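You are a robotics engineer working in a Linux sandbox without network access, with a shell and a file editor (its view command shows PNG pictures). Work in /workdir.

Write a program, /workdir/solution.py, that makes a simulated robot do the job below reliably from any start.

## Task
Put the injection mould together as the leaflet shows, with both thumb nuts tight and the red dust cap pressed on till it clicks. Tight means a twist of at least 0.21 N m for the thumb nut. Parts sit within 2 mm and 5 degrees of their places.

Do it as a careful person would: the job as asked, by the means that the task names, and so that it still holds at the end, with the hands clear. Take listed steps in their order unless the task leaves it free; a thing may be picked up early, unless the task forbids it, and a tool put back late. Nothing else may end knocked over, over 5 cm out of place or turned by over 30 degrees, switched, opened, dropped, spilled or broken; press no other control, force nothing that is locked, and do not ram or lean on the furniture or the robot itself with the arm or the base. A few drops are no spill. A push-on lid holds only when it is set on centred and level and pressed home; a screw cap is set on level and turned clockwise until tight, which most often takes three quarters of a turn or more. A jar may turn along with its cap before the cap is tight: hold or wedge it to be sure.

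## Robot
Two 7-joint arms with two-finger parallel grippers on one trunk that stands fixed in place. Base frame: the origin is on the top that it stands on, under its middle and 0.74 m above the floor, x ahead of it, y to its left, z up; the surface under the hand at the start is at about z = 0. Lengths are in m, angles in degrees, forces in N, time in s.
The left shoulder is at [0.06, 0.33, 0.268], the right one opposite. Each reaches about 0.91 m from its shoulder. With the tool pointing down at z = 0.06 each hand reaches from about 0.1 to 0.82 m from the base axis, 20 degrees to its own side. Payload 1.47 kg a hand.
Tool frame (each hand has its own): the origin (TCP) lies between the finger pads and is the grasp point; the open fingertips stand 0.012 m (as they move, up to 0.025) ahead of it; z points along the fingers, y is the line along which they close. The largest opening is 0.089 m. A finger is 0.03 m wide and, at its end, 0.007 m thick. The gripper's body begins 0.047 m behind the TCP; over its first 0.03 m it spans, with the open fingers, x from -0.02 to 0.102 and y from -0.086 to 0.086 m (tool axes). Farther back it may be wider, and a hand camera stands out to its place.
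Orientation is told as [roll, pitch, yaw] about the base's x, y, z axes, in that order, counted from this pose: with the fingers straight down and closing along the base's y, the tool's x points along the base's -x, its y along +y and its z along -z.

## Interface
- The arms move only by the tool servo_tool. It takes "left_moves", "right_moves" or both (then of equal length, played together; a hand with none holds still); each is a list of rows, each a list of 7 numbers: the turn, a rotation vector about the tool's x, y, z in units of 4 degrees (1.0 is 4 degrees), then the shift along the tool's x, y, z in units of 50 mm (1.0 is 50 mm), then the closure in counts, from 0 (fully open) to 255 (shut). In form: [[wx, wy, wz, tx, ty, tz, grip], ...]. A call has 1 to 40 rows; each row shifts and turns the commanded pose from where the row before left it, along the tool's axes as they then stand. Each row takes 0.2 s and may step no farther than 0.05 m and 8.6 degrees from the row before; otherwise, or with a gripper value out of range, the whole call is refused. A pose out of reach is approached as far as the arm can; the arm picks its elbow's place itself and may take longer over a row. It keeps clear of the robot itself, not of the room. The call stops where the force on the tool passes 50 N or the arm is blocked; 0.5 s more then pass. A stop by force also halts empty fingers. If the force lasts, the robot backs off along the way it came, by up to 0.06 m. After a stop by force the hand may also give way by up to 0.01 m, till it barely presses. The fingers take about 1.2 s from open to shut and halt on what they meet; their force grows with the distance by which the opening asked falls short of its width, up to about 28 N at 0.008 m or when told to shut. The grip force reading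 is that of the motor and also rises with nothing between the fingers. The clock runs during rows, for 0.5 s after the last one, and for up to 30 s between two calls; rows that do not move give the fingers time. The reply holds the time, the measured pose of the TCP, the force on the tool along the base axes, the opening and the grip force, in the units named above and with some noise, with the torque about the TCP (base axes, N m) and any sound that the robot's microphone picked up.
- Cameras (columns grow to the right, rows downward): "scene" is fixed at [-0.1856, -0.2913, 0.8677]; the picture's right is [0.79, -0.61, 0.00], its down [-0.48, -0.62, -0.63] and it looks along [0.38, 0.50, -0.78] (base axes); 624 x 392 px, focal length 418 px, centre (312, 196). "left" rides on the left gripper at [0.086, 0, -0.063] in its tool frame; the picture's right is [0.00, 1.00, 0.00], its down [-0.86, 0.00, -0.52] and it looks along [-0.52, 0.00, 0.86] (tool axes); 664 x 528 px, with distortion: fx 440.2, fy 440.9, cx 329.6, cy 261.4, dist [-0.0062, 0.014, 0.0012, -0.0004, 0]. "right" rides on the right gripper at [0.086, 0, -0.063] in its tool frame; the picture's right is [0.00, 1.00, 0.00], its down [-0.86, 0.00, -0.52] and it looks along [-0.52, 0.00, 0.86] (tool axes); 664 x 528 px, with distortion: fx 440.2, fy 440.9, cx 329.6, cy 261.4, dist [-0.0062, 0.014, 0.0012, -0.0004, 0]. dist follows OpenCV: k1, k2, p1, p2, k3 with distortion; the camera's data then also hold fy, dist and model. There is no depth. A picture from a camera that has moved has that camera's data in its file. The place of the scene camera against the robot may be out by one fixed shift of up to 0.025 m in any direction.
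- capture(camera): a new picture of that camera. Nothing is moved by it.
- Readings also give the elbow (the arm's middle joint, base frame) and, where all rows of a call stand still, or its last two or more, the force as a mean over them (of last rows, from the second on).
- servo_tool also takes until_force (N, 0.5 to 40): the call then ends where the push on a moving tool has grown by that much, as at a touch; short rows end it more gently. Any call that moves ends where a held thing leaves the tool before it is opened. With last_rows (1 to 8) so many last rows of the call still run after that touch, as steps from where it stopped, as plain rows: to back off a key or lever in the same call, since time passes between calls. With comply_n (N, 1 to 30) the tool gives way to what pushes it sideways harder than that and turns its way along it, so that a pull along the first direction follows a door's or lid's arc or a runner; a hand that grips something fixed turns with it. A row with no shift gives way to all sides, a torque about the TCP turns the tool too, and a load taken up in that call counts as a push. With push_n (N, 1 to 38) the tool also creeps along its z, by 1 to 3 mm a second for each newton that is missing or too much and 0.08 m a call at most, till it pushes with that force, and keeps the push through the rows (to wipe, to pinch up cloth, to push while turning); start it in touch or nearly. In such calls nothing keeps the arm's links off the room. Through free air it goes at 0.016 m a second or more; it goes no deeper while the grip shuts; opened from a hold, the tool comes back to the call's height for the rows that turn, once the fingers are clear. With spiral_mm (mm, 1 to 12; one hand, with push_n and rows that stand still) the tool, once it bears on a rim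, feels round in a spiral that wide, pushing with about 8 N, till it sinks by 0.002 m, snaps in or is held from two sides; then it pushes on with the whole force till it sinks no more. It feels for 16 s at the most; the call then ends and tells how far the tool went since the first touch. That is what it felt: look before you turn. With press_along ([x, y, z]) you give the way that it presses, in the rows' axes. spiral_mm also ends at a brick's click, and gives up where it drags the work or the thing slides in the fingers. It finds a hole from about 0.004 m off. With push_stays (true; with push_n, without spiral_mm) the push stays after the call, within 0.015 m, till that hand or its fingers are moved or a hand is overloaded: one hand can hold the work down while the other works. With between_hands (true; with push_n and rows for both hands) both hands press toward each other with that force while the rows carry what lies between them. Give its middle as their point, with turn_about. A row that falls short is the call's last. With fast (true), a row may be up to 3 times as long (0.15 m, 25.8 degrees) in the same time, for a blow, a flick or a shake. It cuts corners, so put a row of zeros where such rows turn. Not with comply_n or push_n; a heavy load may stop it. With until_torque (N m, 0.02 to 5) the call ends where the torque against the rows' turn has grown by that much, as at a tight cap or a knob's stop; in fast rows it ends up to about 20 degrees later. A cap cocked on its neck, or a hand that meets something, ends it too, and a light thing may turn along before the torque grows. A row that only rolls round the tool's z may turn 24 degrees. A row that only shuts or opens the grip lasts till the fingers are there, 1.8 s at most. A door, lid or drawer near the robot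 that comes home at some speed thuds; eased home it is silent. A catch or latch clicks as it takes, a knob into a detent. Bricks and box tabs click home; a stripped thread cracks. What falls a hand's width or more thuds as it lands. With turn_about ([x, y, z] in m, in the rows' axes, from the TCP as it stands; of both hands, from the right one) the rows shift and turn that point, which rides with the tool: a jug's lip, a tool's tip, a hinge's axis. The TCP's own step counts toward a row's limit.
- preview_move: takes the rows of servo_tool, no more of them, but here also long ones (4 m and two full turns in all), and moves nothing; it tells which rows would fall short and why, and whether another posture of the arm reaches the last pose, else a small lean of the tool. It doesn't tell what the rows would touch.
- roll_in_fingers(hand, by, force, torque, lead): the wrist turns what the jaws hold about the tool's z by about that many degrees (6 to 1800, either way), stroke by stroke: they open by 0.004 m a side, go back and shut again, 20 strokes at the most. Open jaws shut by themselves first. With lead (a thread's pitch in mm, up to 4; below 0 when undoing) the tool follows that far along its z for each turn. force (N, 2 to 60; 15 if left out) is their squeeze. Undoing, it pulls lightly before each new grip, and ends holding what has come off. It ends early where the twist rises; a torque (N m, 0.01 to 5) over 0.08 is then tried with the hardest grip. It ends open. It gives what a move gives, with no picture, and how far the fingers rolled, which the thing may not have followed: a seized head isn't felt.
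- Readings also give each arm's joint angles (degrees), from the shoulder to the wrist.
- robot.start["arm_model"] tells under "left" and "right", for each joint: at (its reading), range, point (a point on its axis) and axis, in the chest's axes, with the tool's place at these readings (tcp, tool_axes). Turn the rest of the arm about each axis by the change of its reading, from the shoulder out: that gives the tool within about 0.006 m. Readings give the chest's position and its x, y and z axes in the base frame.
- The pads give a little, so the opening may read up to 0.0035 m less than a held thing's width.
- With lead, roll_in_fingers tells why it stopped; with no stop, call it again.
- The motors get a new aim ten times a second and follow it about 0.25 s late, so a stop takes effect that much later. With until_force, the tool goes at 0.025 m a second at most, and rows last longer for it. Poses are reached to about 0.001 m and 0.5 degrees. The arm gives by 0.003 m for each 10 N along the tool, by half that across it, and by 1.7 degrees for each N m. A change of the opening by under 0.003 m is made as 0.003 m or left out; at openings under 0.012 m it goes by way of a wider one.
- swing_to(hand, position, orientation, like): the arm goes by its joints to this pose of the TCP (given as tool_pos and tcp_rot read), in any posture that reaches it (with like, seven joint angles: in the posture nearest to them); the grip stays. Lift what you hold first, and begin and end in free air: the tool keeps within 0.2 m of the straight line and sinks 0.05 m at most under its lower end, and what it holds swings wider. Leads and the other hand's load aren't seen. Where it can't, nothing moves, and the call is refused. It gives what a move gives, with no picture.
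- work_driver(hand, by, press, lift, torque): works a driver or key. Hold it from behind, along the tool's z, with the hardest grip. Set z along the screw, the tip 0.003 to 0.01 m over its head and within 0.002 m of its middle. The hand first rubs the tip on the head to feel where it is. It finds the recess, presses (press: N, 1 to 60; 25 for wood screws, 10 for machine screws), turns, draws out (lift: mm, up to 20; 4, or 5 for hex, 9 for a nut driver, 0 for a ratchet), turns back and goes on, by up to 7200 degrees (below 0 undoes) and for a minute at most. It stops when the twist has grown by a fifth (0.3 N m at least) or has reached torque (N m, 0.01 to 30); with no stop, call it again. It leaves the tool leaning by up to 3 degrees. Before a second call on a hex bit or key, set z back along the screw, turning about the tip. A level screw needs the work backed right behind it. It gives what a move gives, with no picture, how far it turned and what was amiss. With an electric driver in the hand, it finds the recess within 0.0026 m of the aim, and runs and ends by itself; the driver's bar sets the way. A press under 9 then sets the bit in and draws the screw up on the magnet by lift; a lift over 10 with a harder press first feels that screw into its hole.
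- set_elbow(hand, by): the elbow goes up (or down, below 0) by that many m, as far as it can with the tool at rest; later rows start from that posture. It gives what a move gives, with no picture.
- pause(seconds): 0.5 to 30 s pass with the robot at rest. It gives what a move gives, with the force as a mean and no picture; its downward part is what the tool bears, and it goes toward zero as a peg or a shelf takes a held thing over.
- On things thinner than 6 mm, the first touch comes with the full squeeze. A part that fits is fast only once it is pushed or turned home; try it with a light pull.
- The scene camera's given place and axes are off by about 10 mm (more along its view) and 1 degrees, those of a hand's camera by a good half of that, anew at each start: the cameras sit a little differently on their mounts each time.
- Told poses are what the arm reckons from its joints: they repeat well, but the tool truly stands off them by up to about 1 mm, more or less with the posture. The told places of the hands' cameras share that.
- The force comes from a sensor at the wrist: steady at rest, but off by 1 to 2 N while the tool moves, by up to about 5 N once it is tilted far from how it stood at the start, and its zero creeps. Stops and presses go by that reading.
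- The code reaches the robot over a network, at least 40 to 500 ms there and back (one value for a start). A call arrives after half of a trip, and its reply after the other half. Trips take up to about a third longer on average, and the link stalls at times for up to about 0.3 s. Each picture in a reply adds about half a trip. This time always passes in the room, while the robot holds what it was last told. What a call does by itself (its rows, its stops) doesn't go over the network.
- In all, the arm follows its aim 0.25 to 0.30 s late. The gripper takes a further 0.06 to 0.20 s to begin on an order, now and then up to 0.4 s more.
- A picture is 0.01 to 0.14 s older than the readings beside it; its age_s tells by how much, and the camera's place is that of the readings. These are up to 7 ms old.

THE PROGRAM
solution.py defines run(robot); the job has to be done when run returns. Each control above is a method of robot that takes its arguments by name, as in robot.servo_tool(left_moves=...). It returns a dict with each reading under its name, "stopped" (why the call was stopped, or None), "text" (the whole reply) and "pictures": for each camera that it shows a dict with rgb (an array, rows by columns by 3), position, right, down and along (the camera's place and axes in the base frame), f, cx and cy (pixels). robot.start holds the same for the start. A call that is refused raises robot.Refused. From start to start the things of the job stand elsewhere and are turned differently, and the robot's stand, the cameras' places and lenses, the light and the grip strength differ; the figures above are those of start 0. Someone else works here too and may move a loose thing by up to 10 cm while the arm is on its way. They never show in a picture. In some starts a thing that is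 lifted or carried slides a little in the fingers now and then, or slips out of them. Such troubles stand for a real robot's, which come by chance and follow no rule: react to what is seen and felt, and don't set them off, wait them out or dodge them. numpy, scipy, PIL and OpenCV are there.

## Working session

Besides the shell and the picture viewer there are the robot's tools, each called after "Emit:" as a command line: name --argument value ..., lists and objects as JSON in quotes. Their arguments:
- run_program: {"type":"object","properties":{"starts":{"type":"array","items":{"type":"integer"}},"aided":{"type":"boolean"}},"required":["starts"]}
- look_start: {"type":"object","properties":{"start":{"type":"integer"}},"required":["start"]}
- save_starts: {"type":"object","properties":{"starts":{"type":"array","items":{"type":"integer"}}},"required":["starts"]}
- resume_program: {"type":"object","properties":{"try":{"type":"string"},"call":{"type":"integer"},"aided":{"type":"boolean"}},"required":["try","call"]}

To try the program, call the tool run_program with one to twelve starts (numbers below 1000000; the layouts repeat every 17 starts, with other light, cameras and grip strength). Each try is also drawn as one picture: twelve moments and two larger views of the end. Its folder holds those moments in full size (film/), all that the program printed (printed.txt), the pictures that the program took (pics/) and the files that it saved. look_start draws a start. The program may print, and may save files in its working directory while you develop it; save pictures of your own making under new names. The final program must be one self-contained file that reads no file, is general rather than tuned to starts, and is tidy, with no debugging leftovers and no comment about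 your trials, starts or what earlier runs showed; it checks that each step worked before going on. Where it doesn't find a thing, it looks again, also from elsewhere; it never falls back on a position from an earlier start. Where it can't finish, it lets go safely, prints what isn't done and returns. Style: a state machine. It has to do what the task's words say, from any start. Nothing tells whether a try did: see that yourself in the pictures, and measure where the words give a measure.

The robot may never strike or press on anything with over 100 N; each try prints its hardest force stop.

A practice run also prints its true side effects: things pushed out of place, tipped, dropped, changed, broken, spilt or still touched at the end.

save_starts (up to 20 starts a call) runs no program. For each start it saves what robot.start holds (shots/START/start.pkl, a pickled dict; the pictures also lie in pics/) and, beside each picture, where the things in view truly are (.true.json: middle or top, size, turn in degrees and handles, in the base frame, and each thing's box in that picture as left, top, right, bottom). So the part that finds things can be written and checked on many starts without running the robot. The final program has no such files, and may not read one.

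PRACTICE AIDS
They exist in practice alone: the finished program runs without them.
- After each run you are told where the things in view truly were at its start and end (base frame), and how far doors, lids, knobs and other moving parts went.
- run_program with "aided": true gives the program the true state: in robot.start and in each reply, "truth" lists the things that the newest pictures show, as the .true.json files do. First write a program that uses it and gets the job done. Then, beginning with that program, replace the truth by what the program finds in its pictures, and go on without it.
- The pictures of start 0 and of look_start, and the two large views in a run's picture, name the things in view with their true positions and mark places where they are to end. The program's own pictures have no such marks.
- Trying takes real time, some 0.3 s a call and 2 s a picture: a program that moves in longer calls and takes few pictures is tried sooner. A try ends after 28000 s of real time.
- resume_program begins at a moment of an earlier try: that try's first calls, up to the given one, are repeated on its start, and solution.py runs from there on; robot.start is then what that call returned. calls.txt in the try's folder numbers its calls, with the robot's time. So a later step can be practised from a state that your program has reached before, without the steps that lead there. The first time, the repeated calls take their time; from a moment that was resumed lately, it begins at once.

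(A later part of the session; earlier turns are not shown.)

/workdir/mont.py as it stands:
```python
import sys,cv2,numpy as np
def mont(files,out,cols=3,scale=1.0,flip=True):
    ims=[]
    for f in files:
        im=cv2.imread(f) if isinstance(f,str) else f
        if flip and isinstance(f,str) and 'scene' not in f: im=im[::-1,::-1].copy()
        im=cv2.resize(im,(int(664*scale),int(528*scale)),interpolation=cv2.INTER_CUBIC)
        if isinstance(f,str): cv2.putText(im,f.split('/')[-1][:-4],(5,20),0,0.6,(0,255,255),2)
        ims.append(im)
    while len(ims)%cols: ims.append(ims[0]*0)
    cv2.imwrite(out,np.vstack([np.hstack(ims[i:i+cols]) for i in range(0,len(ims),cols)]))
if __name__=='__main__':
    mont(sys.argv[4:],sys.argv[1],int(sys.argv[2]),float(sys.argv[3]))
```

Emit:
run_program --starts '[0,1,2,3]' --aided true

```text
start 0: the program ran to its end; ended at 803 s after 528 calls; force stops 0; side effects: none; picture: runs/007_start0/film.png
truly, at the start (base frame, m): guide pillar middle [0.208, 0.408, 0.021], turned 39.0 degrees; guide pillar middle [0.398, 0.354, 0.021], turned 14.0 degrees; guide pillar middle [0.363, 0.325, 0.021], turned -121.0 degrees; guide pillar middle [0.111, 0.232, 0.021], turned 127.0 degrees; core insert middle [0.471, 0.138, 0.016], turned 174.0 degrees; core pin middle [0.26, -0.097, 0.027], turned -90.0 degrees; core insert middle [0.54, 0.395, 0.016], turned 74.0 degrees; core pin middle [0.26, -0.141, 0.027], turned -90.0 degrees; cavity plate middle [0.391, 0.099, 0.01], turned -81.0 degrees; sprue bush middle [0.137, 0.021, 0.02], turned -2.0 degrees; locating ring middle [0.45, -0.172, 0.005], turned 39.0 degrees; dust cap middle [0.478, -0.004, 0.006], turned -84.0 degrees; thumb nut middle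 [0.108, -0.16, 0.009], turned -108.0 degrees; thumb nut middle [0.436, -0.083, 0.009], turned -143.0 degrees; mould leaflet middle [0.609, 0.12, 0.133], turned -90.0 degrees; pillar block middle [0.26, 0.405, 0.008], turned -90.0 degrees
truly, at the end (base frame, m): guide pillar middle [0.264, 0.176, 0.033], turned 37.0 degrees; guide pillar middle [0.111, 0.232, 0.021], turned 127.0 degrees; core pin middle [0.279, 0.132, 0.045], turned -153.0 degrees; core pin middle [0.166, 0.106, 0.004], turned 180.0 degrees; cavity plate middle [0.28, 0.121, 0.062], turned 90.0 degrees; sprue bush middle [0.281, 0.121, 0.072], turned -92.0 degrees; locating ring middle [0.281, 0.121, 0.077], turned -116.0 degrees; dust cap middle [0.281, 0.122, 0.089], turned 67.0 degrees; thumb nut middle [0.281, 0.203, 0.079], turned -23.0 degrees; thumb nut middle [0.282, 0.04, 0.083], turned -112.0 degrees; scorched impeller middle [0.05, 0.835, 0.007], turned -70.0 degrees; new impeller middle [0.06, 0.755, 0.007], turned -90.0 degrees; rejected hand fan middle [0.155, 0.888, 0.028], turned -90.0 degrees; air duct middle [0.185, 1.06, 0.013], turned -90.0 degrees
[436. -83.   0.] gap 36
  dev right [-32.3   3.5  -1.  114.2  -0.   62.3 -13.4] [-8.2  0.1  8.2  0.  -0.4  0.1  0.3] None
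  dev right [ 33.3   1.9   0.  128.3  -0.   49.8 -26.7] [-9.   0.2  8.9 -0.1 -0.2  0.1  0.1] None
 gripped [ 0.3  0.1 20.8] tilt 0 open 25.5
 lifted  [ 0.5  0.2 20.6] tilt 0 open 25.5
 over    [ 0.1 -0.  21. ] tilt 0 open 25.5
 near    [-0.2 -0.1 20.9] tilt 0 open 25.5
 touch stopped in row 5 (right hand): the force on the tool changed by as muc foot [  0.4 -83.4  12.6] [-0.3  0.  -0.1]
 push None foot [  1.1 -82.   11.7] [-0.9 -2.   9.4] []
 pushed  [-0.3  0.8 20.5] tilt 1 open 26.0
 placed [ 2.  1. 10.] 3 !! OFF
== 410 sprue bush right 0 0.23 [137.  21.   0.] gap 29
 gripped [ 0.4  0.1 28.6] tilt 0 open 22.0
 lifted  [-0.2 -0.5 29.2] tilt 0 open 22.0
 over    [ 0.  -0.8 28.5] tilt 0 open 22.0
 near    [-0.3  0.1 29. ] tilt 0 open 22.0
 touch stopped in row 4 (right hand): the force on the tool changed by as muc foot [ 0.2  0.6 22.4] [-0.2 -1.1  1.7]
 push None foot [ 0.4  1.  22.2] [-1.6 -4.9 10.6] []
 pushed  [ 0.2 -0.6 28.3] tilt 0 open 22.0
 placed [ 0.   1.  22.5] 0 !! OFF
== 439 locating ring right 120 0.25 [ 450. -172.    0.] gap 108
  dev right [ 22.1  -3.3   0.  134.3   0.   48.9 -97.9] [ 8.4 -0.  -8.4  0.1 -0.3 -0.1  0.1] None
 gripped [84.9  5.6 21.4] tilt 0 open 0.0
 lifted  [ 84.5   5.7 145.3] tilt 0 open 0.0
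!! LOST : [[1.0, 0.0, 0.0], [0.0, 1.0, 0.0], [0.0, 0.0, 1.0]]
!! MOVED locating ring [-38.  76.   0.] 14.0 0 [0.0, 0.01]
== 454 locating ring right 80 0.25 [412. -96.   0.] gap 70
 gripped [ 0.2 -0.1 21.8] tilt 0 open 38.0
 lifted  [ 0.5  0.5 21.7] tilt 0 open 38.0
 over    [ 0.  -0.3 22.1] tilt 0 open 38.0
 near    [ 0.1 -0.3 22. ] tilt 1 open 38.0
 touch stopped in row 5 (right hand): the force on the tool changed by as muc foot [ 0.   0.9 22.2] [-0.2 -1.2  1.1]
 push None foot [ 0.   0.9 22. ] [-2.3 -3.8 11.3] []
 pushed  [ 0.   0.  21.8] tilt 1 open 38.0
 placed [ 0. -0. 22.] 1 !! OFF
== 483 dust cap right 120 0.25 [478.  -4.   0.] gap 102
 gripped [-0.1  0.1 20.6] tilt 0 open 27.5
 lifted  [ 0.1  0.3 20.6] tilt 0 open 27.5
 over    [ 0.3  0.1 20.3] tilt 0 open 27.5
 near    [ 0.4 -0.1 20.8] tilt 1 open 27.5
 touch stopped in row 3 (right hand): the force on the tool changed by as muc foot [ 0.   0.8 22.6] [ 0.3  0.1 -3.3]
 push None foot [ 0.4  2.7 19.6] [ -6.4 -11.7  27.4] []
 pushed  [ 0.8 -0.6 17.7] tilt 1 open 27.5
 placed [ 1.   2.  21.5] 1 !! OFF

start 1: the program ran to its end; ended at 726 s after 540 calls; force stops 0; side effects: none; picture: runs/007_start1/film.png
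truly, at the start (base frame, m): guide pillar middle [0.354, 0.373, 0.021], turned 11.0 degrees; guide pillar middle [0.21, 0.195, 0.021], turned -170.0 degrees; guide pillar middle [0.36, 0.435, 0.021], turned -59.0 degrees; guide pillar middle [0.361, 0.525, 0.021], turned 157.0 degrees; core insert middle [0.416, 0.338, 0.016], turned 125.0 degrees; core pin middle [0.328, -0.045, 0.027], turned -127.0 degrees; core pin middle [0.302, -0.081, 0.027], turned -127.0 degrees; cavity plate middle [0.412, 0.17, 0.01], turned -86.0 degrees; sprue bush middle [0.103, -0.011, 0.02], turned 12.0 degrees; locating ring middle [0.35, -0.2, 0.005], turned -112.0 degrees; dust cap middle [0.449, -0.096, 0.006], turned -159.0 degrees; thumb nut middle [0.164, -0.202, 0.009], turned -143.0 degrees; thumb nut middle [0.162, 0.061, 0.009], turned -89.0 degrees; pillar block middle [0.26, 0.405, 0.008], turned -90.0 degrees; mould leaflet middle [0.597, 0.202, 0.133], turned -87.0 degrees; pin block middle [0.3, -0.084, 0.008], turned -127.0 degrees
truly, at the end (base frame, m): guide pillar middle [0.296, 0.176, 0.033], turned -178.0 degrees; guide pillar middle [0.264, 0.176, 0.033], turned -142.0 degrees; guide pillar middle [0.296, 0.064, 0.033], turned -128.0 degrees; guide pillar middle [0.264, 0.064, 0.033], turned 147.0 degrees; core pin middle [0.28, 0.147, 0.034], turned -39.0 degrees; core pin middle [0.28, 0.093, 0.034], turned -137.0 degrees; cavity plate middle [0.281, 0.12, 0.04], turned -90.0 degrees; sprue bush middle [0.281, 0.121, 0.05], turned -78.0 degrees; locating ring middle [0.281, 0.121, 0.055], turned 40.0 degrees; dust cap middle [0.281, 0.121, 0.067], turned 109.0 degrees; thumb nut middle [0.28, 0.203, 0.067], turned -67.0 degrees; thumb nut middle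 [0.28, 0.037, 0.067], turned 41.0 degrees; rejected hand fan middle [0.155, 0.888, 0.028], turned -90.0 degrees; air duct middle [0.185, 1.06, 0.013], turned -90.0 degrees
0.24 [162.  61.   0.] gap 30
  dev right [-54.4   2.1  -1.9 109.6   0.2  68.3  28.6] [-15.3   0.1  15.5  -0.1  -0.7   0.2   0.7] None
  dev right [-11.2  -0.7  -1.3 118.9   0.1  61.8  57.5] [-32.8  -0.1  32.7   0.1   0.5  -0.1  -0.4] None
  dev right [ 32.1  -3.5  -0.6 128.3   0.1  55.2  86.5] [-9.1 -0.1  8.9  0.1  0.7 -0.  -0.6] None
 gripped [-1.  -0.3 21. ] tilt 0 open 27.9
 lifted  [-1.  -0.4 21.4] tilt 0 open 27.9
  dev right [ 59.1  -2.9   0.  132.1   0.   50.8 -30.9] [ 9.9  0.  -9.9  0.1 -0.5 -0.1  0.5] None
 over    [-1.2  0.2 21.6] tilt 0 open 27.9
 near    [-1.2  0.8 20.6] tilt 0 open 27.9
 touch stopped in row 7 (right hand): the force on the tool changed by as muc foot [ -0.5 -81.9  -0.6] [-0.6  0.7  1.2]
 push None foot [ -0.4 -81.9  -0.6] [-3.9 -2.1  9.7] []
 pushed  [-1.1  0.5 20.4] tilt 0 open 27.9
 placed [ 0. -0.  0.] 0 
== 437 sprue bush right 0 0.45 [103. -11.   0.] gap 71
 gripped [ 0.1 -0.3 28.7] tilt 0 open 21.6
 lifted  [ 0.3 -0.1 29.6] tilt 0 open 21.6
 over    [ 0.1 -0.  29.5] tilt 0 open 21.6
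 near    [-0.1  0.2 28.5] tilt 0 open 21.6
 touch stopped in row 8 (right hand): the force on the tool changed by as muc foot [0.4 0.4 0.1] [-0.2 -0.3  1.5]
 push None foot [0.4 0.5 0. ] [-1.2 -3.6 10.2] []
 pushed  [-0.4 -0.6 29.2] tilt 0 open 21.6
 placed [1.  1.  0.5] 0 
== 466 locating ring right 120 0.25 [ 350. -200.    0.] gap 63
 gripped [ 0.  -0.3 20.8] tilt 0 open 37.6
 lifted  [ 0.1  0.  20.7] tilt 0 open 37.6
 over    [ 0.2  0.1 20.4] tilt 0 open 37.6
 near    [-0.3 -0.1 20.6] tilt 0 open 37.6
 touch stopped in row 9 (right hand): the force on the tool changed by as muc foot [-0.2  0.4 -0.6] [-0.1 -0.2 -0.1]
 push None foot [ 0.2  1.5 -1.2] [-2.4 -3.3 11.2] []
 pushed  [ 0.6 -0.8 19.6] tilt 0 open 37.2
 placed [1. 1. 0.] 0 
== 495 dust cap right 0 0.25 [449. -96.   0.] gap 79
  dev right [ 31.    2.7  -0.  127.4   0.   49.9  31. ] [ 6.5  0.1 -6.6 -0.   0.6 -0.1 -0.5] None
 gripped [ 0.   0.3 20.1] tilt 0 open 27.6
 lifted  [-0.2  0.1 19.6] tilt 0 open 27.6
 over    [-0.9 -0.8 19.8] tilt 0 open 27.6
 near    [-0.8 -0.1 19.6] tilt 0 open 27.6
 touch stopped in row 7 (right hand): the force on the tool changed by as muc foot [0.4 0.2 0.4] [-0.1 -0.2 -0.6]
 push None foot [ 0.5  1.5 -1.6] [ -6.7 -14.6  30.8] []
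 pushed  [ 0.5 -0.4 18. ] tilt 1 open 27.6
 placed [1.  1.  0.5] 0 
  dev right [-100.    5.    0.  100.    0.   75.    0.] [ 8.4  0.1 -8.7 -0.1  0.7  0.  -0.7] None

start 2: the program ran to its end; ended at 717 s after 541 calls; force stops 4, the hardest at 53 N; side effects: none; picture: runs/007_start2/film.png
truly, at the start (base frame, m): guide pillar middle [0.349, 0.474, 0.021], turned -113.0 degrees; guide pillar middle [0.1, 0.547, 0.021], turned 86.0 degrees; guide pillar middle [0.315, 0.488, 0.021], turned 29.0 degrees; core pin middle [0.337, -0.038, 0.027], turned -125.0 degrees; core insert middle [0.426, 0.448, 0.016], turned -30.0 degrees; core pin middle [0.312, -0.074, 0.027], turned -125.0 degrees; cavity plate middle [0.42, 0.24, 0.01], turned 65.0 degrees; sprue bush middle [0.181, 0.188, 0.02], turned 153.0 degrees; locating ring middle [0.277, 0.035, 0.005], turned -148.0 degrees; dust cap middle [0.097, 0.111, 0.006], turned -78.0 degrees; thumb nut middle [0.414, -0.195, 0.009], turned -66.0 degrees; thumb nut middle [0.448, -0.026, 0.009], turned -63.0 degrees; pillar block middle [0.26, 0.505, 0.008], turned -90.0 degrees; pin block middle [0.31, -0.077, 0.008], turned -125.0 degrees; mould leaflet middle [0.612, 0.208, 0.133], turned -87.0 degrees
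truly, at the end (base frame, m): guide pillar middle [0.296, 0.276, 0.033], turned 30.0 degrees; guide pillar middle [0.264, 0.276, 0.033], turned 155.0 degrees; guide pillar middle [0.296, 0.164, 0.033], turned -148.0 degrees; guide pillar middle [0.264, 0.164, 0.033], turned 117.0 degrees; core insert middle [0.28, 0.247, 0.028], turned 37.0 degrees; core pin middle [0.28, 0.247, 0.034], turned 105.0 degrees; core insert middle [0.28, 0.193, 0.028], turned 140.0 degrees; core pin middle [0.28, 0.193, 0.034], turned 20.0 degrees; cavity plate middle [0.28, 0.221, 0.04], turned -90.0 degrees; sprue bush middle [0.281, 0.221, 0.05], turned 80.0 degrees; locating ring middle [0.28, 0.221, 0.055], turned 135.0 degrees; dust cap middle [0.281, 0.221, 0.067], turned 29.0 degrees; thumb nut middle [0.28, 0.303, 0.067], turned 151.0 degrees; thumb nut middle [0.28, 0.137, 0.067], turned 111.0 degrees; new impeller middle [0.06, 0.855, 0.007], turned -90.0 degrees; scorched impeller middle [0.05, 0.935, 0.007], turned -70.0 degrees
.6] tilt 0 open 27.1
 lifted  [ 0.3 -0.2 20.8] tilt 0 open 27.1
 over    [ 0.1  0.6 20.3] tilt 1 open 27.1
 near    [-0.3  0.8 20.1] tilt 1 open 27.1
 touch stopped in row 7 (right hand): the force on the tool changed by as muc foot [ 0.6 83.1 -1.1] [ 0.1 -0.3  0.9]
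 push None foot [ 0.7 83.5 -1.8] [-1.  -4.6 11.5] ['stops so far: 4, the hardest at 53 N']
 pushed  [ 0.7  0.8 18.8] tilt 0 open 26.9
 placed [ 0. -0.  0.] 0 
== 405 thumb nut right 80 0.25 [448. -26.   0.] gap 46
 gripped [-0.4 -0.1 20.9] tilt 0 open 27.6
 lifted  [-0.7  0.1 21.3] tilt 0 open 27.6
 over    [-1.8 -0.1 20.4] tilt 0 open 27.6
 near    [-1.3 -0.  21.2] tilt 0 open 27.6
 touch stopped in row 7 (right hand): the force on the tool changed by as muc foot [  0.5 -83.3  -1.9] [0.6 0.  0.9]
 push None foot [  0.5 -83.3  -1.9] [-0.6 -5.2 10.5] ['stops so far: 4, the hardest at 53 N']
 pushed  [-0.2  0.5 19. ] tilt 0 open 25.9
 placed [0. 0. 0.] 0 
== 434 sprue bush right 160 0.24 [181. 188.   0.] gap 41
 gripped [ 0.9  0.1 28.9] tilt 1 open 21.6
 lifted  [ 0.   0.  28.8] tilt 1 open 21.6
 over    [ 0.1 -0.9 28.7] tilt 0 open 21.6
 near    [ 0.2 -0.9 29. ] tilt 0 open 21.6
 touch stopped in row 8 (right hand): the force on the tool changed by as muc foot [ 0.6  0.2 -0.2] [0.  0.  1.1]
 push None foot [ 0.8  0.8 -0.3] [-0.5 -3.5 10.3] ['stops so far: 4, the hardest at 53 N']
 pushed  [ 0.1 -0.7 29.1] tilt 0 open 21.6
 placed [0.  1.  0.5] 0 
== 465 locating ring right 160 0.25 [277.  35.   0.] gap 26
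 gripped [ 0.1  0.5 21. ] tilt 0 open 37.7
 lifted  [ 0.8  0.4 20.9] tilt 0 open 37.7
 over    [ 0.3 -0.5 21.1] tilt 0 open 37.7
 near    [ 0.3 -0.9 21. ] tilt 0 open 37.7
 touch stopped in row 9 (right hand): the force on the tool changed by as muc foot [ 0.6  0.6 -0.5] [0.3 0.  0.9]
 push None foot [ 0.8  0.8 -0.5] [-1.7 -4.4 11.6] ['stops so far: 4, the hardest at 53 N']
 pushed  [ 0.1 -0.8 20.5] tilt 0 open 37.7
 placed [0. 1. 0.] 0 
== 494 dust cap right 340 0.25 [ 97. 111.   0.] gap 71
 gripped [ 0.1  0.1 20.2] tilt 0 open 28.1
 lifted  [ 0.4  0.6 20.2] tilt 0 open 28.1
 over    [ 1.1 -0.8 19.8] tilt 0 open 28.1
 near    [ 1.2 -0.2 19.7] tilt 0 open 28.1
 touch stopped in row 7 (right hand): the force on the tool changed by as muc foot [ 0.2 -0.   0. ] [-0.6  1.3 -0.7]
 push None foot [ 1.1  1.2 -1.9] [ -6.6 -16.3  31.5] ['stops so far: 4, the hardest at 53 N']
 pushed  [-0.2 -0.2 17.8] tilt 1 open 28.1
 placed [1.  1.  0.5] 0

start 3: the program ran to its end; ended at 705 s after 507 calls; force stops 0; side effects: none; picture: runs/007_start3/film.png
truly, at the start (base frame, m): guide pillar middle [0.201, 0.322, 0.021], turned -137.0 degrees; guide pillar middle [0.458, 0.184, 0.021], turned 35.0 degrees; guide pillar middle [0.408, 0.089, 0.021], turned -91.0 degrees; guide pillar middle [0.44, 0.141, 0.021], turned 103.0 degrees; core insert middle [0.123, 0.239, 0.016], turned 20.0 degrees; core pin middle [0.265, -0.319, 0.027], turned -82.0 degrees; core insert middle [0.406, 0.205, 0.016], turned -96.0 degrees; core pin middle [0.271, -0.363, 0.027], turned -82.0 degrees; cavity plate middle [0.368, -0.092, 0.01], turned -86.0 degrees; sprue bush middle [0.338, -0.4, 0.02], turned 70.0 degrees; locating ring middle [0.173, -0.367, 0.005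], turned -124.0 degrees; dust cap middle [0.455, -0.18, 0.006], turned 27.0 degrees; thumb nut middle [0.46, 0.07, 0.009], turned -129.0 degrees; thumb nut middle [0.375, -0.293, 0.009], turned -141.0 degrees; mould leaflet middle [0.609, -0.034, 0.133], turned -89.0 degrees; pillar block middle [0.26, 0.205, 0.008], turned -90.0 degrees
truly, at the end (base frame, m): guide pillar middle [0.314, 0.038, 0.006], turned 105.0 degrees; guide pillar middle [0.264, -0.024, 0.033], turned 64.0 degrees; core insert middle [0.123, 0.239, 0.016], turned 20.0 degrees; core pin middle [0.28, -0.051, 0.034], turned -152.0 degrees; cavity plate middle [0.28, -0.079, 0.04], turned -90.0 degrees; locating ring middle [0.173, -0.367, 0.005], turned -124.0 degrees; dust cap middle [0.281, -0.079, 0.067], turned -16.0 degrees; thumb nut middle [0.28, 0.003, 0.067], turned -38.0 degrees; thumb nut middle [0.28, -0.163, 0.067], turned 113.0 degrees
] []
 pushed  [-0.6  0.4 16.8] tilt 0 open 58.1
 placed [0. 1. 0.] 0 
== 358 thumb nut left 180 0.25 [460.  70.   0.] gap 71
  dev right [-63.7  -1.7   0.9 112.6   0.4  69.   34.4] [ 9.  -0.1 -9.2  0.3  0.1 -0.3 -0.1] None
  dev left [92.5  0.3 -5.7 99.6 -3.3 80.   2.9] [-7.1 -0.   7.3  0.1 -0.  -0.  -0. ] None
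  dev left [-30.3   7.  -20.2 119.  -11.1  46.  132.6] [ 5.7  0.2 -6.1  0.2  1.6 -0.2 -1.1] None
 gripped [ 0.  -0.3 20.8] tilt 0 open 27.6
 lifted  [-0.9 -0.1 20.5] tilt 0 open 27.6
 over    [ 0.1  0.  20.2] tilt 0 open 27.6
 near    [ 0.7 -0.1 20.9] tilt 0 open 27.6
 touch stopped in row 7 (left hand): the force on the tool changed by as much foot [-0.1 83.5 -0.8] [ 0.  -0.2  1.9]
 push None foot [ 0.  83.5 -0.9] [-2.5  3.9 11.4] []
 pushed  [ 0.4  0.  19.9] tilt 0 open 27.6
 placed [ 0. -0.  0.] 0 
== 395 thumb nut right 20 0.25 [ 375. -293.    0.] gap 60
 gripped [ 0.   0.7 20.7] tilt 0 open 25.5
 lifted  [ 1.1  0.7 20.1] tilt 0 open 25.5
 over    [ 1.6  0.2 20.8] tilt 0 open 25.5
 near    [ 1.4 -0.1 20.8] tilt 0 open 25.5
 touch stopped in row 6 (right hand): the force on the tool changed by as muc foot [  1.  -82.8   6.8] [0.1 2.4 1. ]
 push None foot [  0.1 -81.5  -0.6] [-4.5  4.   9.9] []
 pushed  [ 1.6  0.2 20. ] tilt 0 open 25.5
 placed [ 0. -0.  0.] 0 
== 431 sprue bush right 80 0.23 [ 338. -400.    0.] gap 15
 gripped [-0.4 -0.1 29. ] tilt 0 open 21.7
 lifted  [-0.3 -0.9 29. ] tilt 0 open 21.7
 over    [ 0.4  0.3 29. ] tilt 1 open 21.7
 near    [-0.2 -0.  28.8] tilt 1 open 21.7
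 touch stopped in row 8 (right hand): the force on the tool changed by as muc foot [0.7 0.7 0. ] [-0.2 -0.3  0.9]
 push None foot [0.8 0.8 0. ] [-1.2 -1.5  7.4] []
 pushed  [-0.3 -0.1 29.5] tilt 0 open 21.7
 placed [ 1.  -0.   0.5] 0 
== 460 locating ring right 300 2.08 [ 173. -367.    0.] gap 37
REFUSED right [ 39.7 -40.8 -21.3 161.1 116.3 -32.8 -33. ] [ 38.9 -47.4 -30.5 164.3 154.8 -61.4 -90.1] it found no way there; nothing moved
!! NOGO
== 463 dust cap right 320 0.25 [ 455. -180.    0.] gap 105
 gripped [-0.3  1.5 20.8] tilt 0 open 27.6
 lifted  [ 0.2  0.6 20.3] tilt 0 open 27.6
 over    [-0.1  0.4 20.7] tilt 0 open 27.6
 near    [-0.5  0.2 19.7] tilt 0 open 27.6
 touch stopped in row 7 (right hand): the force on the tool changed by as muc foot [0.4 0.6 0.3] [-0.2 -0.2 -0.5]
 push None foot [  0.9   3.1 -11.8] [-10.5  -6.7  31.8] []
 pushed  [ 2.1 -0.1  8.5] tilt 0 open 27.3
 placed [1.  1.  0.5] 0
```

```bash
cd /workdir; ls runs; for r in runs/00[7-9]* runs/010*; do echo $r; grep -E '!!|REFUSED|NOPATH' $r/printed.txt | cut -c1-220; done
```

```text
002_start0
003_start0
004_start6
005_start16
006_start6
007_start0
007_start1
007_start2
007_start3
runs/007_start0
 placed [0. 5. 3.] 36 !! OFF
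 placed [0. 3. 6.] 20 !! OFF
 placed [ -1. -14.  18.] 60 !! OFF
 placed [-1. 39. 16.] 56 !! OFF
REFUSED left [ -65.8  -66.8   52.5  161.4 -132.   -78.7  129.1] [-49.5 -50.2  26.3 160.1 -66.  -11.9  93. ] it found no way there; nothing moved
 placed [-1.  3. 16.] 90 !! OFF
REFUSED right [25.4 15.4  5.7 97.8  1.5 67.3 81.3] [ 84.8  22.2  -0.  101.    0.   56.8 124.8] it found no way there; nothing moved
!! NOGO
 placed [ 0.  1. 16.] 3 !! OFF
 placed [1. 1. 5.] 5 !! OFF
 placed [ 2.  1. 10.] 3 !! OFF
 placed [ 0.   1.  22.5] 0 !! OFF
!! LOST : [[1.0, 0.0, 0.0], [0.0, 1.0, 0.0], [0.0, 0.0, 1.0]]
!! MOVED locating ring [-38.  76.   0.] 14.0 0 [0.0, 0.01]
 placed [ 0. -0. 22.] 1 !! OFF
 placed [ 1.   2.  21.5] 1 !! OFF
runs/007_start1
runs/007_start2
REFUSED left [ -67.5  -58.8   46.1  162.9 -139.4  -71.3   85.5] [-44.1 -52.8  23.1 164.5 -69.7  -5.3  77.4] it found no way there; nothing moved
!! MOVED thumb nut [-63.  27.   0.] -37.0 0 [0.0, 0.018]
runs/007_start3
REFUSED right [  63.6   22.6  -17.5   96.6  -12.7   52.8 -149.9] [  83.7   23.7    0.    98.7   -0.    57.6 -156.3] it found no way there; nothing moved
!! NOGO
 placed [0. 2. 0.] 0 !! OFF
REFUSED left [ -82.3  -56.5   43.3  163.5 -142.1  -69.1  109.8] [-69.3 -29.9  21.7 148.1 -71.   -9.2  71.7] it found no way there; nothing moved
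 placed [-6. 50. -3.] 13 !! OFF
REFUSED right [ 39.7 -40.8 -21.3 161.1 116.3 -32.8 -33. ] [ 38.9 -47.4 -30.5 164.3 154.8 -61.4 -90.1] it found no way there; nothing moved
!! NOGO
runs/010*grep: runs/010*/printed.txt: No such file or directory
```

```bash
cd /workdir && f(){ grep -v -E '^  dev|^$' $1/printed.txt | sed 's/the force on the tool changed.* foot/F foot/; s/stopped in row//' | cut -c1-200; }; f runs/007_start0 | head -46; echo ------; f runs/007_start2 | grep -n -B6 -A3 -m1 'stops so far' ; f runs/007_start2 | grep -B12 -A3 'MOVED'
```

```text
== 92 core insert left 240 0.23 [471. 138.   0.] gap 27
 gripped [-0.6 -0.4 29.1] tilt 0 open 23.5
 lifted  [-0.6 -0.4 28.6] tilt 0 open 23.5
 over    [-1.5 -0.3 29.3] tilt 0 open 23.5
 near    [-1.6  0.1 29. ] tilt 0 open 23.5
 touch  5 (left hand): F foot [ 0.8 26.1 17.7] [0.  0.2 0. ]
 push None foot [ 0.9 26.3 17.3] [-1.8  1.8  8.6] []
 pushed  [-2.3 -0.  28.4] tilt 2 open 23.5
 placed [0. 5. 3.] 36 !! OFF
== 123 core insert left 140 0.24 [540. 395.   0.] gap 100
 gripped [-0.4 -0.7 28.8] tilt 0 open 23.5
 lifted  [-0.2 -0.3 28.6] tilt 0 open 23.5
 over    [ 1.  -0.1 29.2] tilt 0 open 23.5
 near    [ 1.5  0.5 29.1] tilt 0 open 23.5
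 touch  5 (left hand): F foot [  0.5 -26.4  16.7] [-0.2 -0.2 -0.1]
 push None foot [  0.7 -26.2  16.2] [-1.9  5.3  9.6] []
 pushed  [ 1.9  0.9 29. ] tilt 3 open 23.5
 placed [0. 3. 6.] 20 !! OFF
== 154 core pin right 140 0.21 [260. -97.   5.] gap 18
 gripped [ 0.4 -0.1 36.7] tilt 0 open 8.0
 lifted  [ 0.1 -0.3 37.1] tilt 0 open 8.0
 over    [ 0.2  0.2 36.7] tilt 0 open 8.0
 near    [ 0.3  0.6 37. ] tilt 0 open 8.0
 touch  4 (right hand): F foot [ 0.8 27.3 37.9] [0.1 0.  0.3]
 push None foot [ 1.2 26.1 16.3] [ 0.2 -2.4  2.9] []
 pushed  [-7.8 -0.1 33.9] tilt 32 open 7.5
 placed [ -1. -14.  18.] 60 !! OFF
== 186 core pin right 60 0.21 [ 260. -141.    5.] gap 22
 gripped [-0.8 -0.2 37. ] tilt 1 open 8.0
 lifted  [-0.8 -0.5 37. ] tilt 1 open 8.0
 over    [-1.1 -0.2 37.1] tilt 1 open 8.0
 near    [-1.  -0.3 36.9] tilt 1 open 8.0
 touch  3 (right hand): F foot [  0.9 -26.3  45.2] [ 0.2 -0.1 -2.9]
 push None foot [  1.2 -23.7  44.9] [-0.8  0.   7.1] []
 pushed  [-3.6 -0.3 35.9] tilt 8 open 8.0
 placed [-1. 39. 16.] 56 !! OFF
== 215 guide pillar left 0 1.59 [208. 408.   0.] gap 19
 gripped [ 0.   0.  31.2] tilt 1 open 12.0
 lifted  [-0.   0.2 30.9] tilt 0 open 12.0
REFUSED left [ -65.8  -66.8   52.5  161.4 -132.   -78.7  129.1] [-49.5 -50.2  26.3 160.1 -66.  -11.9  93. ] it found no way there; nothing moved
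 over    [-0.1  0.2 30.9] tilt 0 open 12.0
 near    [-5.7  1.1 29. ] tilt 37 open 11.5
 touch  6 (left hand): F foot [15.8 55.3 13.7] [ 0.4 -0.1 -0.1]
 push None foot [16.5 55.  11.8] [ 0.4 -0.5  8.1] []
 pushed  [-7.   0.6 28. ] tilt 44 open 11.5
 placed [-1.  3. 16.] 90 !! OFF
------
2- gripped [ 0.5  0.4 28.6] tilt 0 open 25.2
3- lifted  [ 0.4  0.3 28.7] tilt 0 open 25.2
4-REFUSED left [ -67.5  -58.8   46.1  162.9 -139.4  -71.3   85.5] [-44.1 -52.8  23.1 164.5 -69.7  -5.3  77.4] it found no way there; nothing moved
5- over    [ 0.3  0.2 28.7] tilt 0 open 25.2
6- near    [-0.   0.2 28.7] tilt 0 open 25.2
7- touch  8 (left hand): F foot [ 0.  27.2 -0. ] [ 0.4 -0.4  1.2]
8: push None foot [-0.1 27.2 -0. ] [-1.5  0.7 10.1] ['stops so far: 4, the hardest at 53 N']
9- pushed  [ 0.2 -0.1 28.6] tilt 0 open 25.2
10- placed [ 0. -0.  0.] 0 
11-== 124 core insert left 280 0.23 [426. 448.   0.] gap 41
 pushed  [ 0.5 -0.3 31. ] tilt 0 open 12.0
 placed [ 0. -0.  0.] 0 
== 336 cavity plate left 245.0 0.25 [420. 240.   0.] gap 49
 gripped [-0.9  0.  13.7] tilt 0 open 58.1
 lifted  [-0.5 -0.5 13.9] tilt 0 open 58.1
 over    [-0.8 -0.4 13.8] tilt 0 open 58.1
 near    [-0.5  0.1 14. ] tilt 0 open 58.1
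 touch  5 (left hand): F foot [ 0.6 -0.5 34.5] [-0.5  0.3  0. ]
 push None foot [0.3 0.1 2.5] [-0.7  0.3  0.4] ['stops so far: 4, the hardest at 53 N']
 pushed  [-0.1 -0.3 14.2] tilt 1 open 58.1
 placed [ 0. -0.  0.] 0 
== 365 thumb nut right 160 0.24 [ 414. -195.    0.] gap 76
!! MOVED thumb nut [-63.  27.   0.] -37.0 0 [0.0, 0.018]
== 376 thumb nut right 20 0.25 [ 351. -168.    0.] gap 32
 gripped [ 0.5 -0.1 20.6] tilt 0 open 27.1
 lifted  [ 0.3 -0.2 20.8] tilt 0 open 27.1
```

```bash
cd /workdir && f(){ grep -v -E '^  dev|^$' $1/printed.txt | sed 's/the force on the tool changed.* foot/F foot/; s/stopped in row//' | cut -c1-200; }; f runs/007_start3 | head -42; grep -n 'dev' runs/007_start2/printed.txt | grep -v None
```

```text
== 91 core insert right 240 2.41 [123. 239.   0.] gap 85
REFUSED right [  63.6   22.6  -17.5   96.6  -12.7   52.8 -149.9] [  83.7   23.7    0.    98.7   -0.    57.6 -156.3] it found no way there; nothing moved
!! NOGO
== 97 core insert left 80 0.23 [406. 205.   0.] gap 13
 gripped [-0.6  0.9 29. ] tilt 0 open 25.2
 lifted  [ 0.   0.6 28.7] tilt 0 open 25.2
 over    [-0.5  0.2 28.8] tilt 0 open 25.2
 near    [-0.7  0.2 29.2] tilt 0 open 25.2
 touch  8 (left hand): F foot [  0.4 -26.6   0. ] [-0.4  0.1  0.1]
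 push None foot [  0.5 -26.8  -0.1] [-2.9  5.   9.8] []
 pushed  [-0.3 -0.4 28.9] tilt 0 open 25.2
 placed [ 0. -0.  0.] 0 
== 135 core pin left 340 0.68 [ 265. -319.    5.] gap 18
 gripped [-0.   0.1 36.8] tilt 1 open 8.0
 lifted  [-0.8  0.8 37.2] tilt 1 open 8.0
 over    [ 0.1 -0.2 36.8] tilt 1 open 8.0
 near    [ 0.1  0.2 36.7] tilt 1 open 8.0
 touch  11 (left hand): F foot [ 0.2 26.2  0. ] [ 0.8 -0.5  1.1]
 push None foot [ 0.7 25.2 -0.3] [-0.1  0.   9. ] []
 pushed  [-0.9  0.9 36.5] tilt 6 open 8.0
 placed [0. 2. 0.] 0 !! OFF
== 164 core pin right 0 1.21 [ 271. -363.    5.] gap 22
 gripped [ 0.6  0.1 37.3] tilt 1 open 8.0
 lifted  [ 0.9 -0.5 37.3] tilt 1 open 8.0
 over    [ 0.2 -0.  37.2] tilt 1 open 8.0
 near    [ 0.6 -0.3 37.1] tilt 1 open 8.0
 touch  11 (right hand): F foot [  0.3 -26.7  -0.2] [0.1 0.2 0.6]
 push None foot [  0.9 -25.9  -0.3] [-1.9 -1.9  9.8] []
 pushed  [-0.2  0.2 37. ] tilt 3 open 8.0
 placed [ 0. -0.  0.] 0 
== 198 guide pillar left 0 1.65 [201. 322.   0.] gap 27
 gripped [ 0.3  0.7 31.3] tilt 1 open 11.9
 lifted  [ 0.1  0.5 31.1] tilt 1 open 11.9
REFUSED left [ -82.3  -56.5   43.3  163.5 -142.1  -69.1  109.8] [-69.3 -29.9  21.7 148.1 -71.   -9.2  71.7] it found no way there; nothing moved
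 over    [ 0.1  0.5 31.1] tilt 1 open 11.9
 near    [ 0.3 -0.  30.7] tilt 1 open 11.9
 touch  foot [  4.8 108.4  11.1] [-0.1  0.   0.5]
 push None foot [  5.1 107.3  -1.5] [-0.2 -0.2  9.9] []
 pushed  [ 0.1 -0.1 30.9] tilt 1 open 11.9
 placed [-6. 50. -3.] 13 !! OFF
== 232 guide pillar left 60 0.23 [458. 184.   0.] gap 24
 gripped [-0.5  0.9 31.2] tilt 1 open 11.9
4:  dev right [-15.4  16.2  -0.6  96.6   0.1  67.1  34. ] [-7.6 -1.4 -1.   0.9  0.4  0.2 -2.1] stopped (right hand): the force on the tool passed its limit at 50 N (the readings are from after the stop); the commanded pose is now the measured one
5:  dev right [26.4 21.8 -0.3 94.8  0.1 63.3 51.1] [-48.5  -8.1  -1.3   5.1   2.1   1.  -15.3] stopped (right hand): the force on the tool passed its limit at 51 N (the readings are from after the stop); the commanded pose is now the measured one
6:  dev right [68.2 27.5 -0.  92.9  0.  59.6 68.2] [-88.4 -15.1  -1.8   9.6   3.3   1.8 -28.3] stopped (right hand): the force on the tool passed its limit at 50 N (the readings are from after the stop); the commanded pose is now the measured one
7:  dev right [15.9 16.  11.2 93.   5.1 69.7 22. ] [-35.6  -4.7 -12.7  10.9  -0.7  -9.   16.9] stopped (right hand): the force on the tool passed its limit at 53 N (the readings are from after the stop); the commanded pose is now the measured one
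```

```bash
cd /workdir && ls runs/007_start2/film | head -20; head -30 runs/007_start2/calls.txt | tr '\n' ';'; python3 - <<'E'
import cv2,numpy as np,glob
ims=[cv2.imread(f'shots/{s}/pics/000_scene.png') for s in(2,6,5,9,11,14)]
cv2.imwrite('tmp/m.png',np.vstack([np.hstack(ims[:3]),np.hstack(ims[3:])]))
E
```

```text
00_0s.png
01_26s.png
02_65s.png
03_95s.png
04_123s.png
05_181s.png
06_226s.png
07_314s.png
08_390s.png
09_485s.png
10_666s.png
11_717s.png
1 3.5 s swing_to;2 5.1 s swing_to;3 7.1 s swing_to;4 9.2 s swing_to;5 10.8 s swing_to;6 13.3 s swing_to;7 14.4 s pause;8 14.5 s capture;9 16.9 s swing_to;10 18.0 s pause;11 18.1 s capture;12 20.6 s swing_to;13 21.7 s pause;14 21.8 s capture;15 25.8 s swing_to;16 26.9 s pause;17 27.0 s capture;18 29.3 s swing_to;19 30.3 s pause;20 30.4 s capture;21 32.3 s swing_to;22 33.4 s pause;23 33.6 s capture;24 35.6 s swing_to;25 38.3 s swing_to;26 41.0 s swing_to;27 42.0 s pause;28 42.1 s capture;29 44.5 s swing_to;30 45.6 s pause;
```

View /workdir/tmp/m.png

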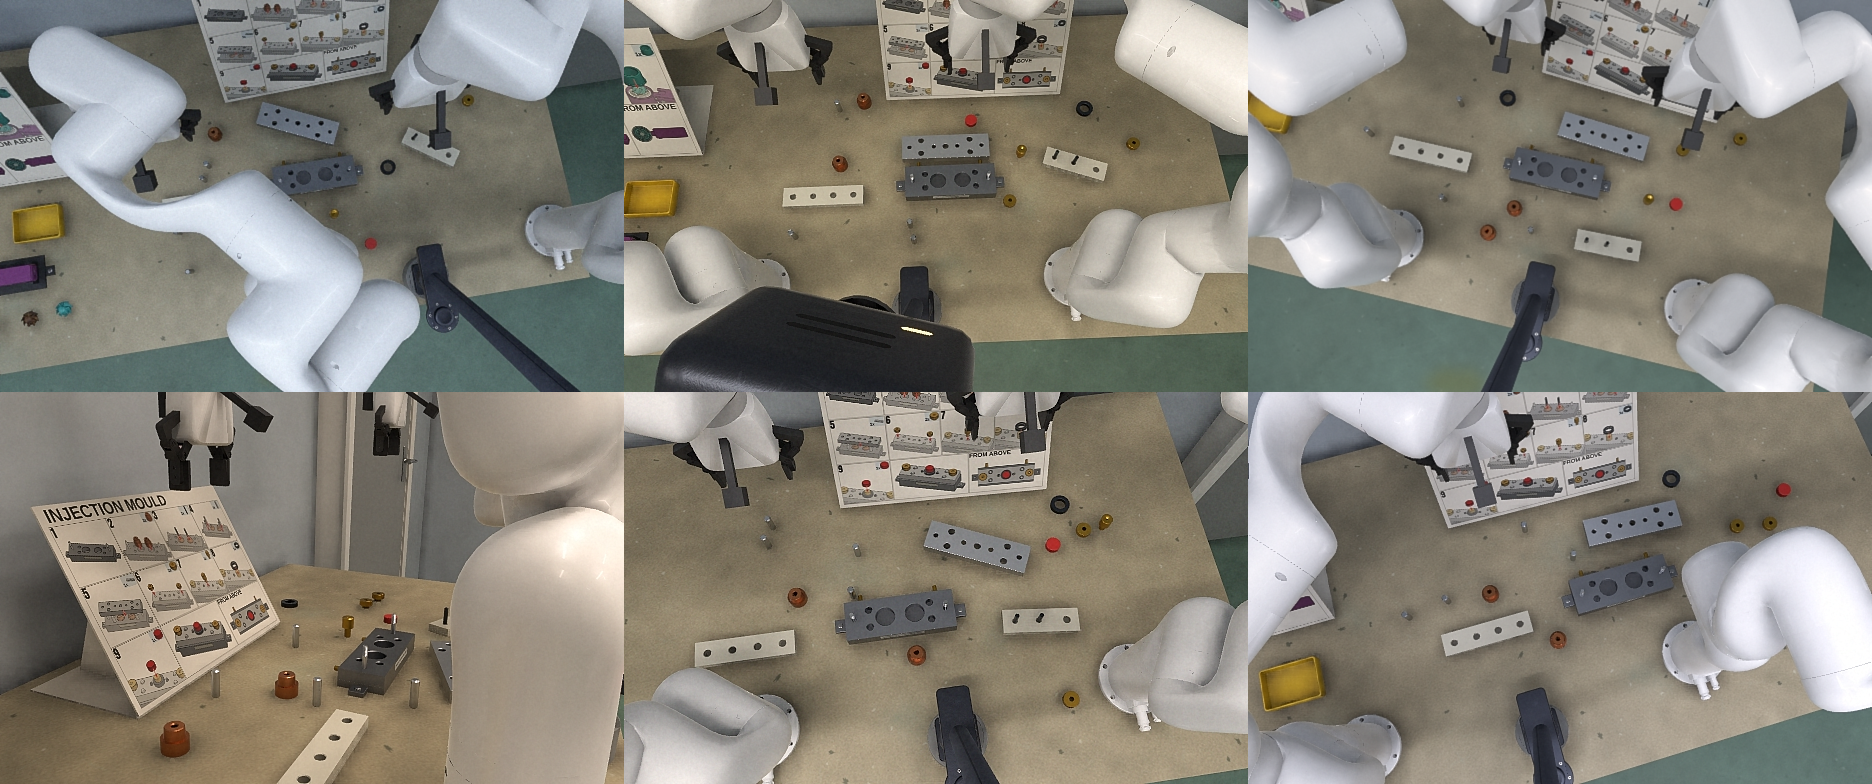

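```bash
cd /workdir && cat > ds.py <<'E'
import pickle,cv2,numpy as np
def load(run):
    d=pickle.load(open(f'runs/{run}/data.pkl','rb'))
    for r in d['recs']:
        r['file']=f"runs/{run}/pics/{r.get('call',0):03d}_{r['hand']}.png"
    return d
def rgb(r): return r['rgb'] if 'rgb' in r else cv2.imread(r['file'])[...,::-1].copy()
E
cat > show.py <<'E'
import sys,pickle,cv2,numpy as np
from mont import mont
from ds import *
d=load(sys.argv[1])
if len(sys.argv)==2: print(' '.join(f"{i}:{r['hand'][0]}{r['tag'].replace(' ','_')}" for i,r in enumerate(d['recs'])));sys.exit()
ims=[]
for i in [int(a) for a in sys.argv[4:]]:
    r=d['recs'][i];im=rgb(r)[::-1,::-1,::-1].copy();cv2.putText(im,f"{i} {r['tag']}",(5,20),0,0.6,(0,255,255),2);ims.append(im)
mont(ims,'tmp/m.png',int(sys.argv[2]),float(sys.argv[3]))
E
ls runs/007_start2/pics | sed -n 7,12p; python3 - <<'E'
from ds import *
d=load('007_start2')
print([(i,r['call'],r['hand'],r['tag'],r['p'].round(2).tolist()) for i,r in enumerate(d['recs'][:24]) if i<2 or i>16])
E
```

```text
010_left.json
010_left.png
014_left.json
014_left.png
017_left.json
017_left.png
[(0, 8, 'left', 'survey', [0.33, 0.6, 0.28]), (1, 11, 'left', 'survey', [0.33, 0.36, 0.28]), (17, 64, 'left', 'calib', [0.28, 0.22, 0.22]), (18, 72, 'right', 'calib', [0.57, -0.53, 0.23]), (19, 76, 'right', 'calib', [0.28, 0.22, 0.15]), (20, 79, 'right', 'calib', [0.28, 0.22, 0.15]), (21, 82, 'right', 'calib', [0.28, 0.22, 0.15]), (22, 85, 'right', 'calib', [0.28, 0.22, 0.22]), (23, 89, 'right', 'calib', [0.28, 0.22, 0.22])]
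```

```bash
cd /workdir && sed -i "s/r.get('call',0):03d/r.get('call',0)+2:03d/" ds.py && ls runs/007_start2/pics | grep png | sed -n '4,30p' | tr '\n' ' '; python3 show.py 007_start2 3 0.7 18 6 7 9 10 11
```

```text
010_left.png 014_left.png 017_left.png 021_left.png 024_left.png 028_left.png 034_right.png 038_right.png 041_right.png 045_right.png 048_right.png 052_right.png 060_left.png 063_left.png 067_left.png 070_left.png 074_left.png 078_left.png 088_right.png 093_right.png 096_right.png 100_right.png 103_right.png 108_right.png 120_left.png 123_left.png 128_left.png [ WARN:0@0.012] global loadsave.cpp:275 findDecoder imread_('runs/007_start2/pics/074_right.png'): can't open/read file: check file path/integrity
Traceback (most recent call last):
  File "/workdir/show.py", line 8, in <module>
    r=d['recs'][i];im=rgb(r)[::-1,::-1,::-1].copy();cv2.putText(im,f"{i} {r['tag']}",(5,20),0,0.6,(0,255,255),2);ims.append(im)
                      ~~~^^^
  File "/workdir/ds.py", line 7, in rgb
    def rgb(r): return r['rgb'] if 'rgb' in r else cv2.imread(r['file'])[...,::-1].copy()
                                                   ~~~~~~~~~~~~~~~~~~~~~^^^^^^^^^^
TypeError: 'NoneType' object is not subscriptable
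```

View /workdir/tmp/m.png

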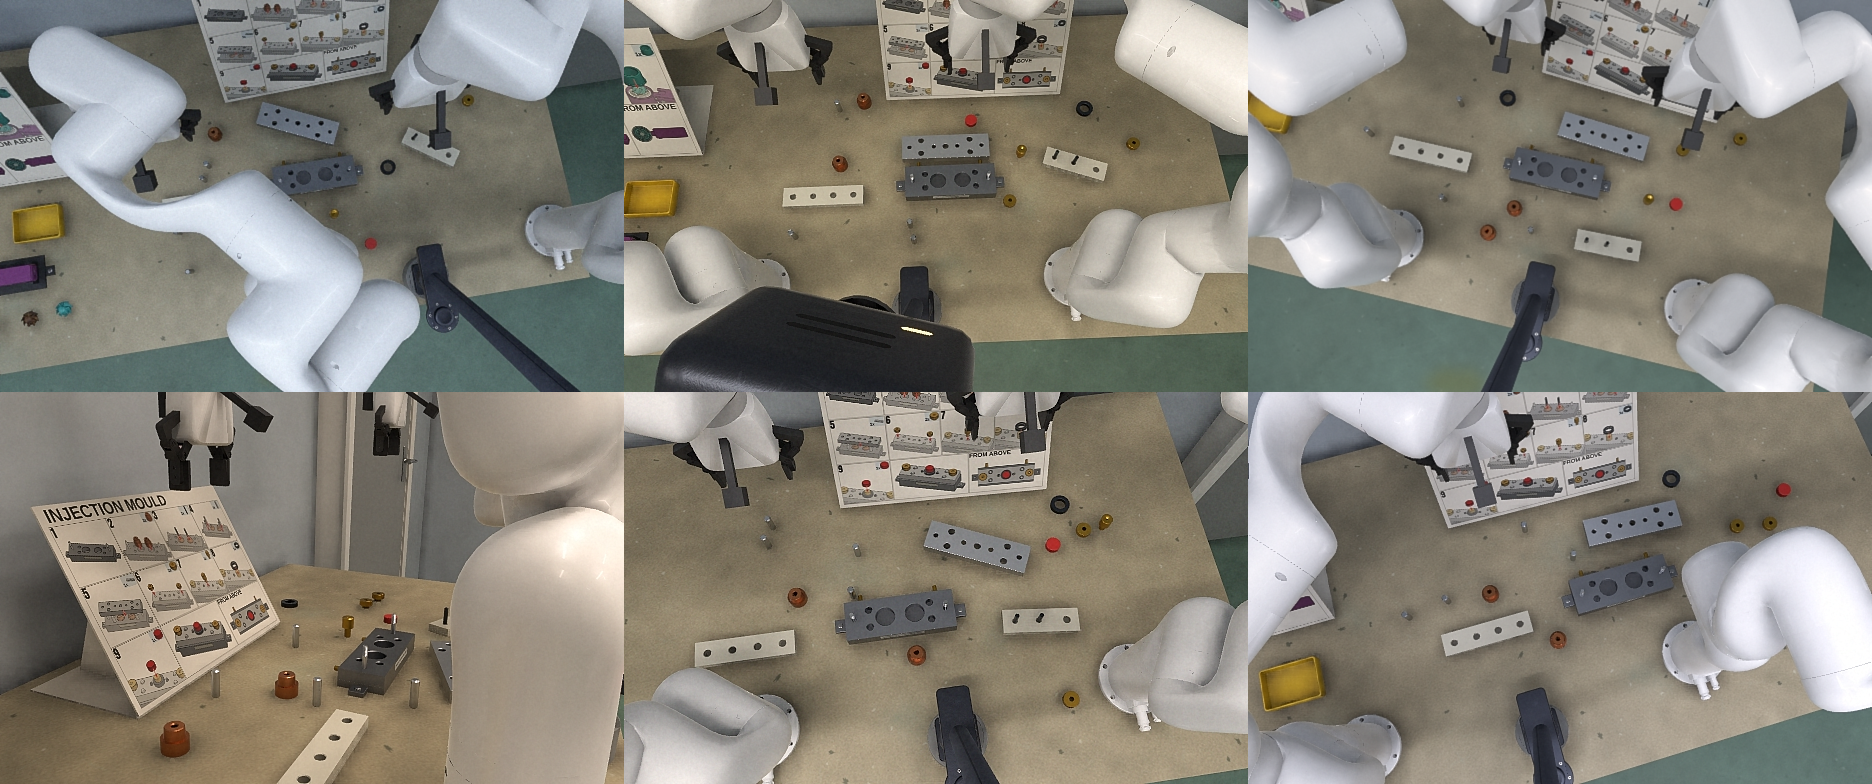

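```bash
cd /workdir && cat > ds.py <<'E'
import pickle,cv2,glob,numpy as np
def load(run):
    d=pickle.load(open(f'runs/{run}/data.pkl','rb'))
    files=sorted([f for f in glob.glob(f'runs/{run}/pics/*.png') if '/000_' not in f and 'scene' not in f],key=lambda f:int(f.split('/')[-1].split('_')[0]))
    assert len(files)==len(d['recs']),(len(files),len(d['recs']))
    for r,f in zip(d['recs'],files): r['file']=f
    return d
def rgb(r): return r['rgb'] if 'rgb' in r else cv2.imread(r['file'])[...,::-1].copy()
E
python3 show.py 007_start2 3 0.7 18 6 7 9 10 11 && echo ok
```

```text
ok
```

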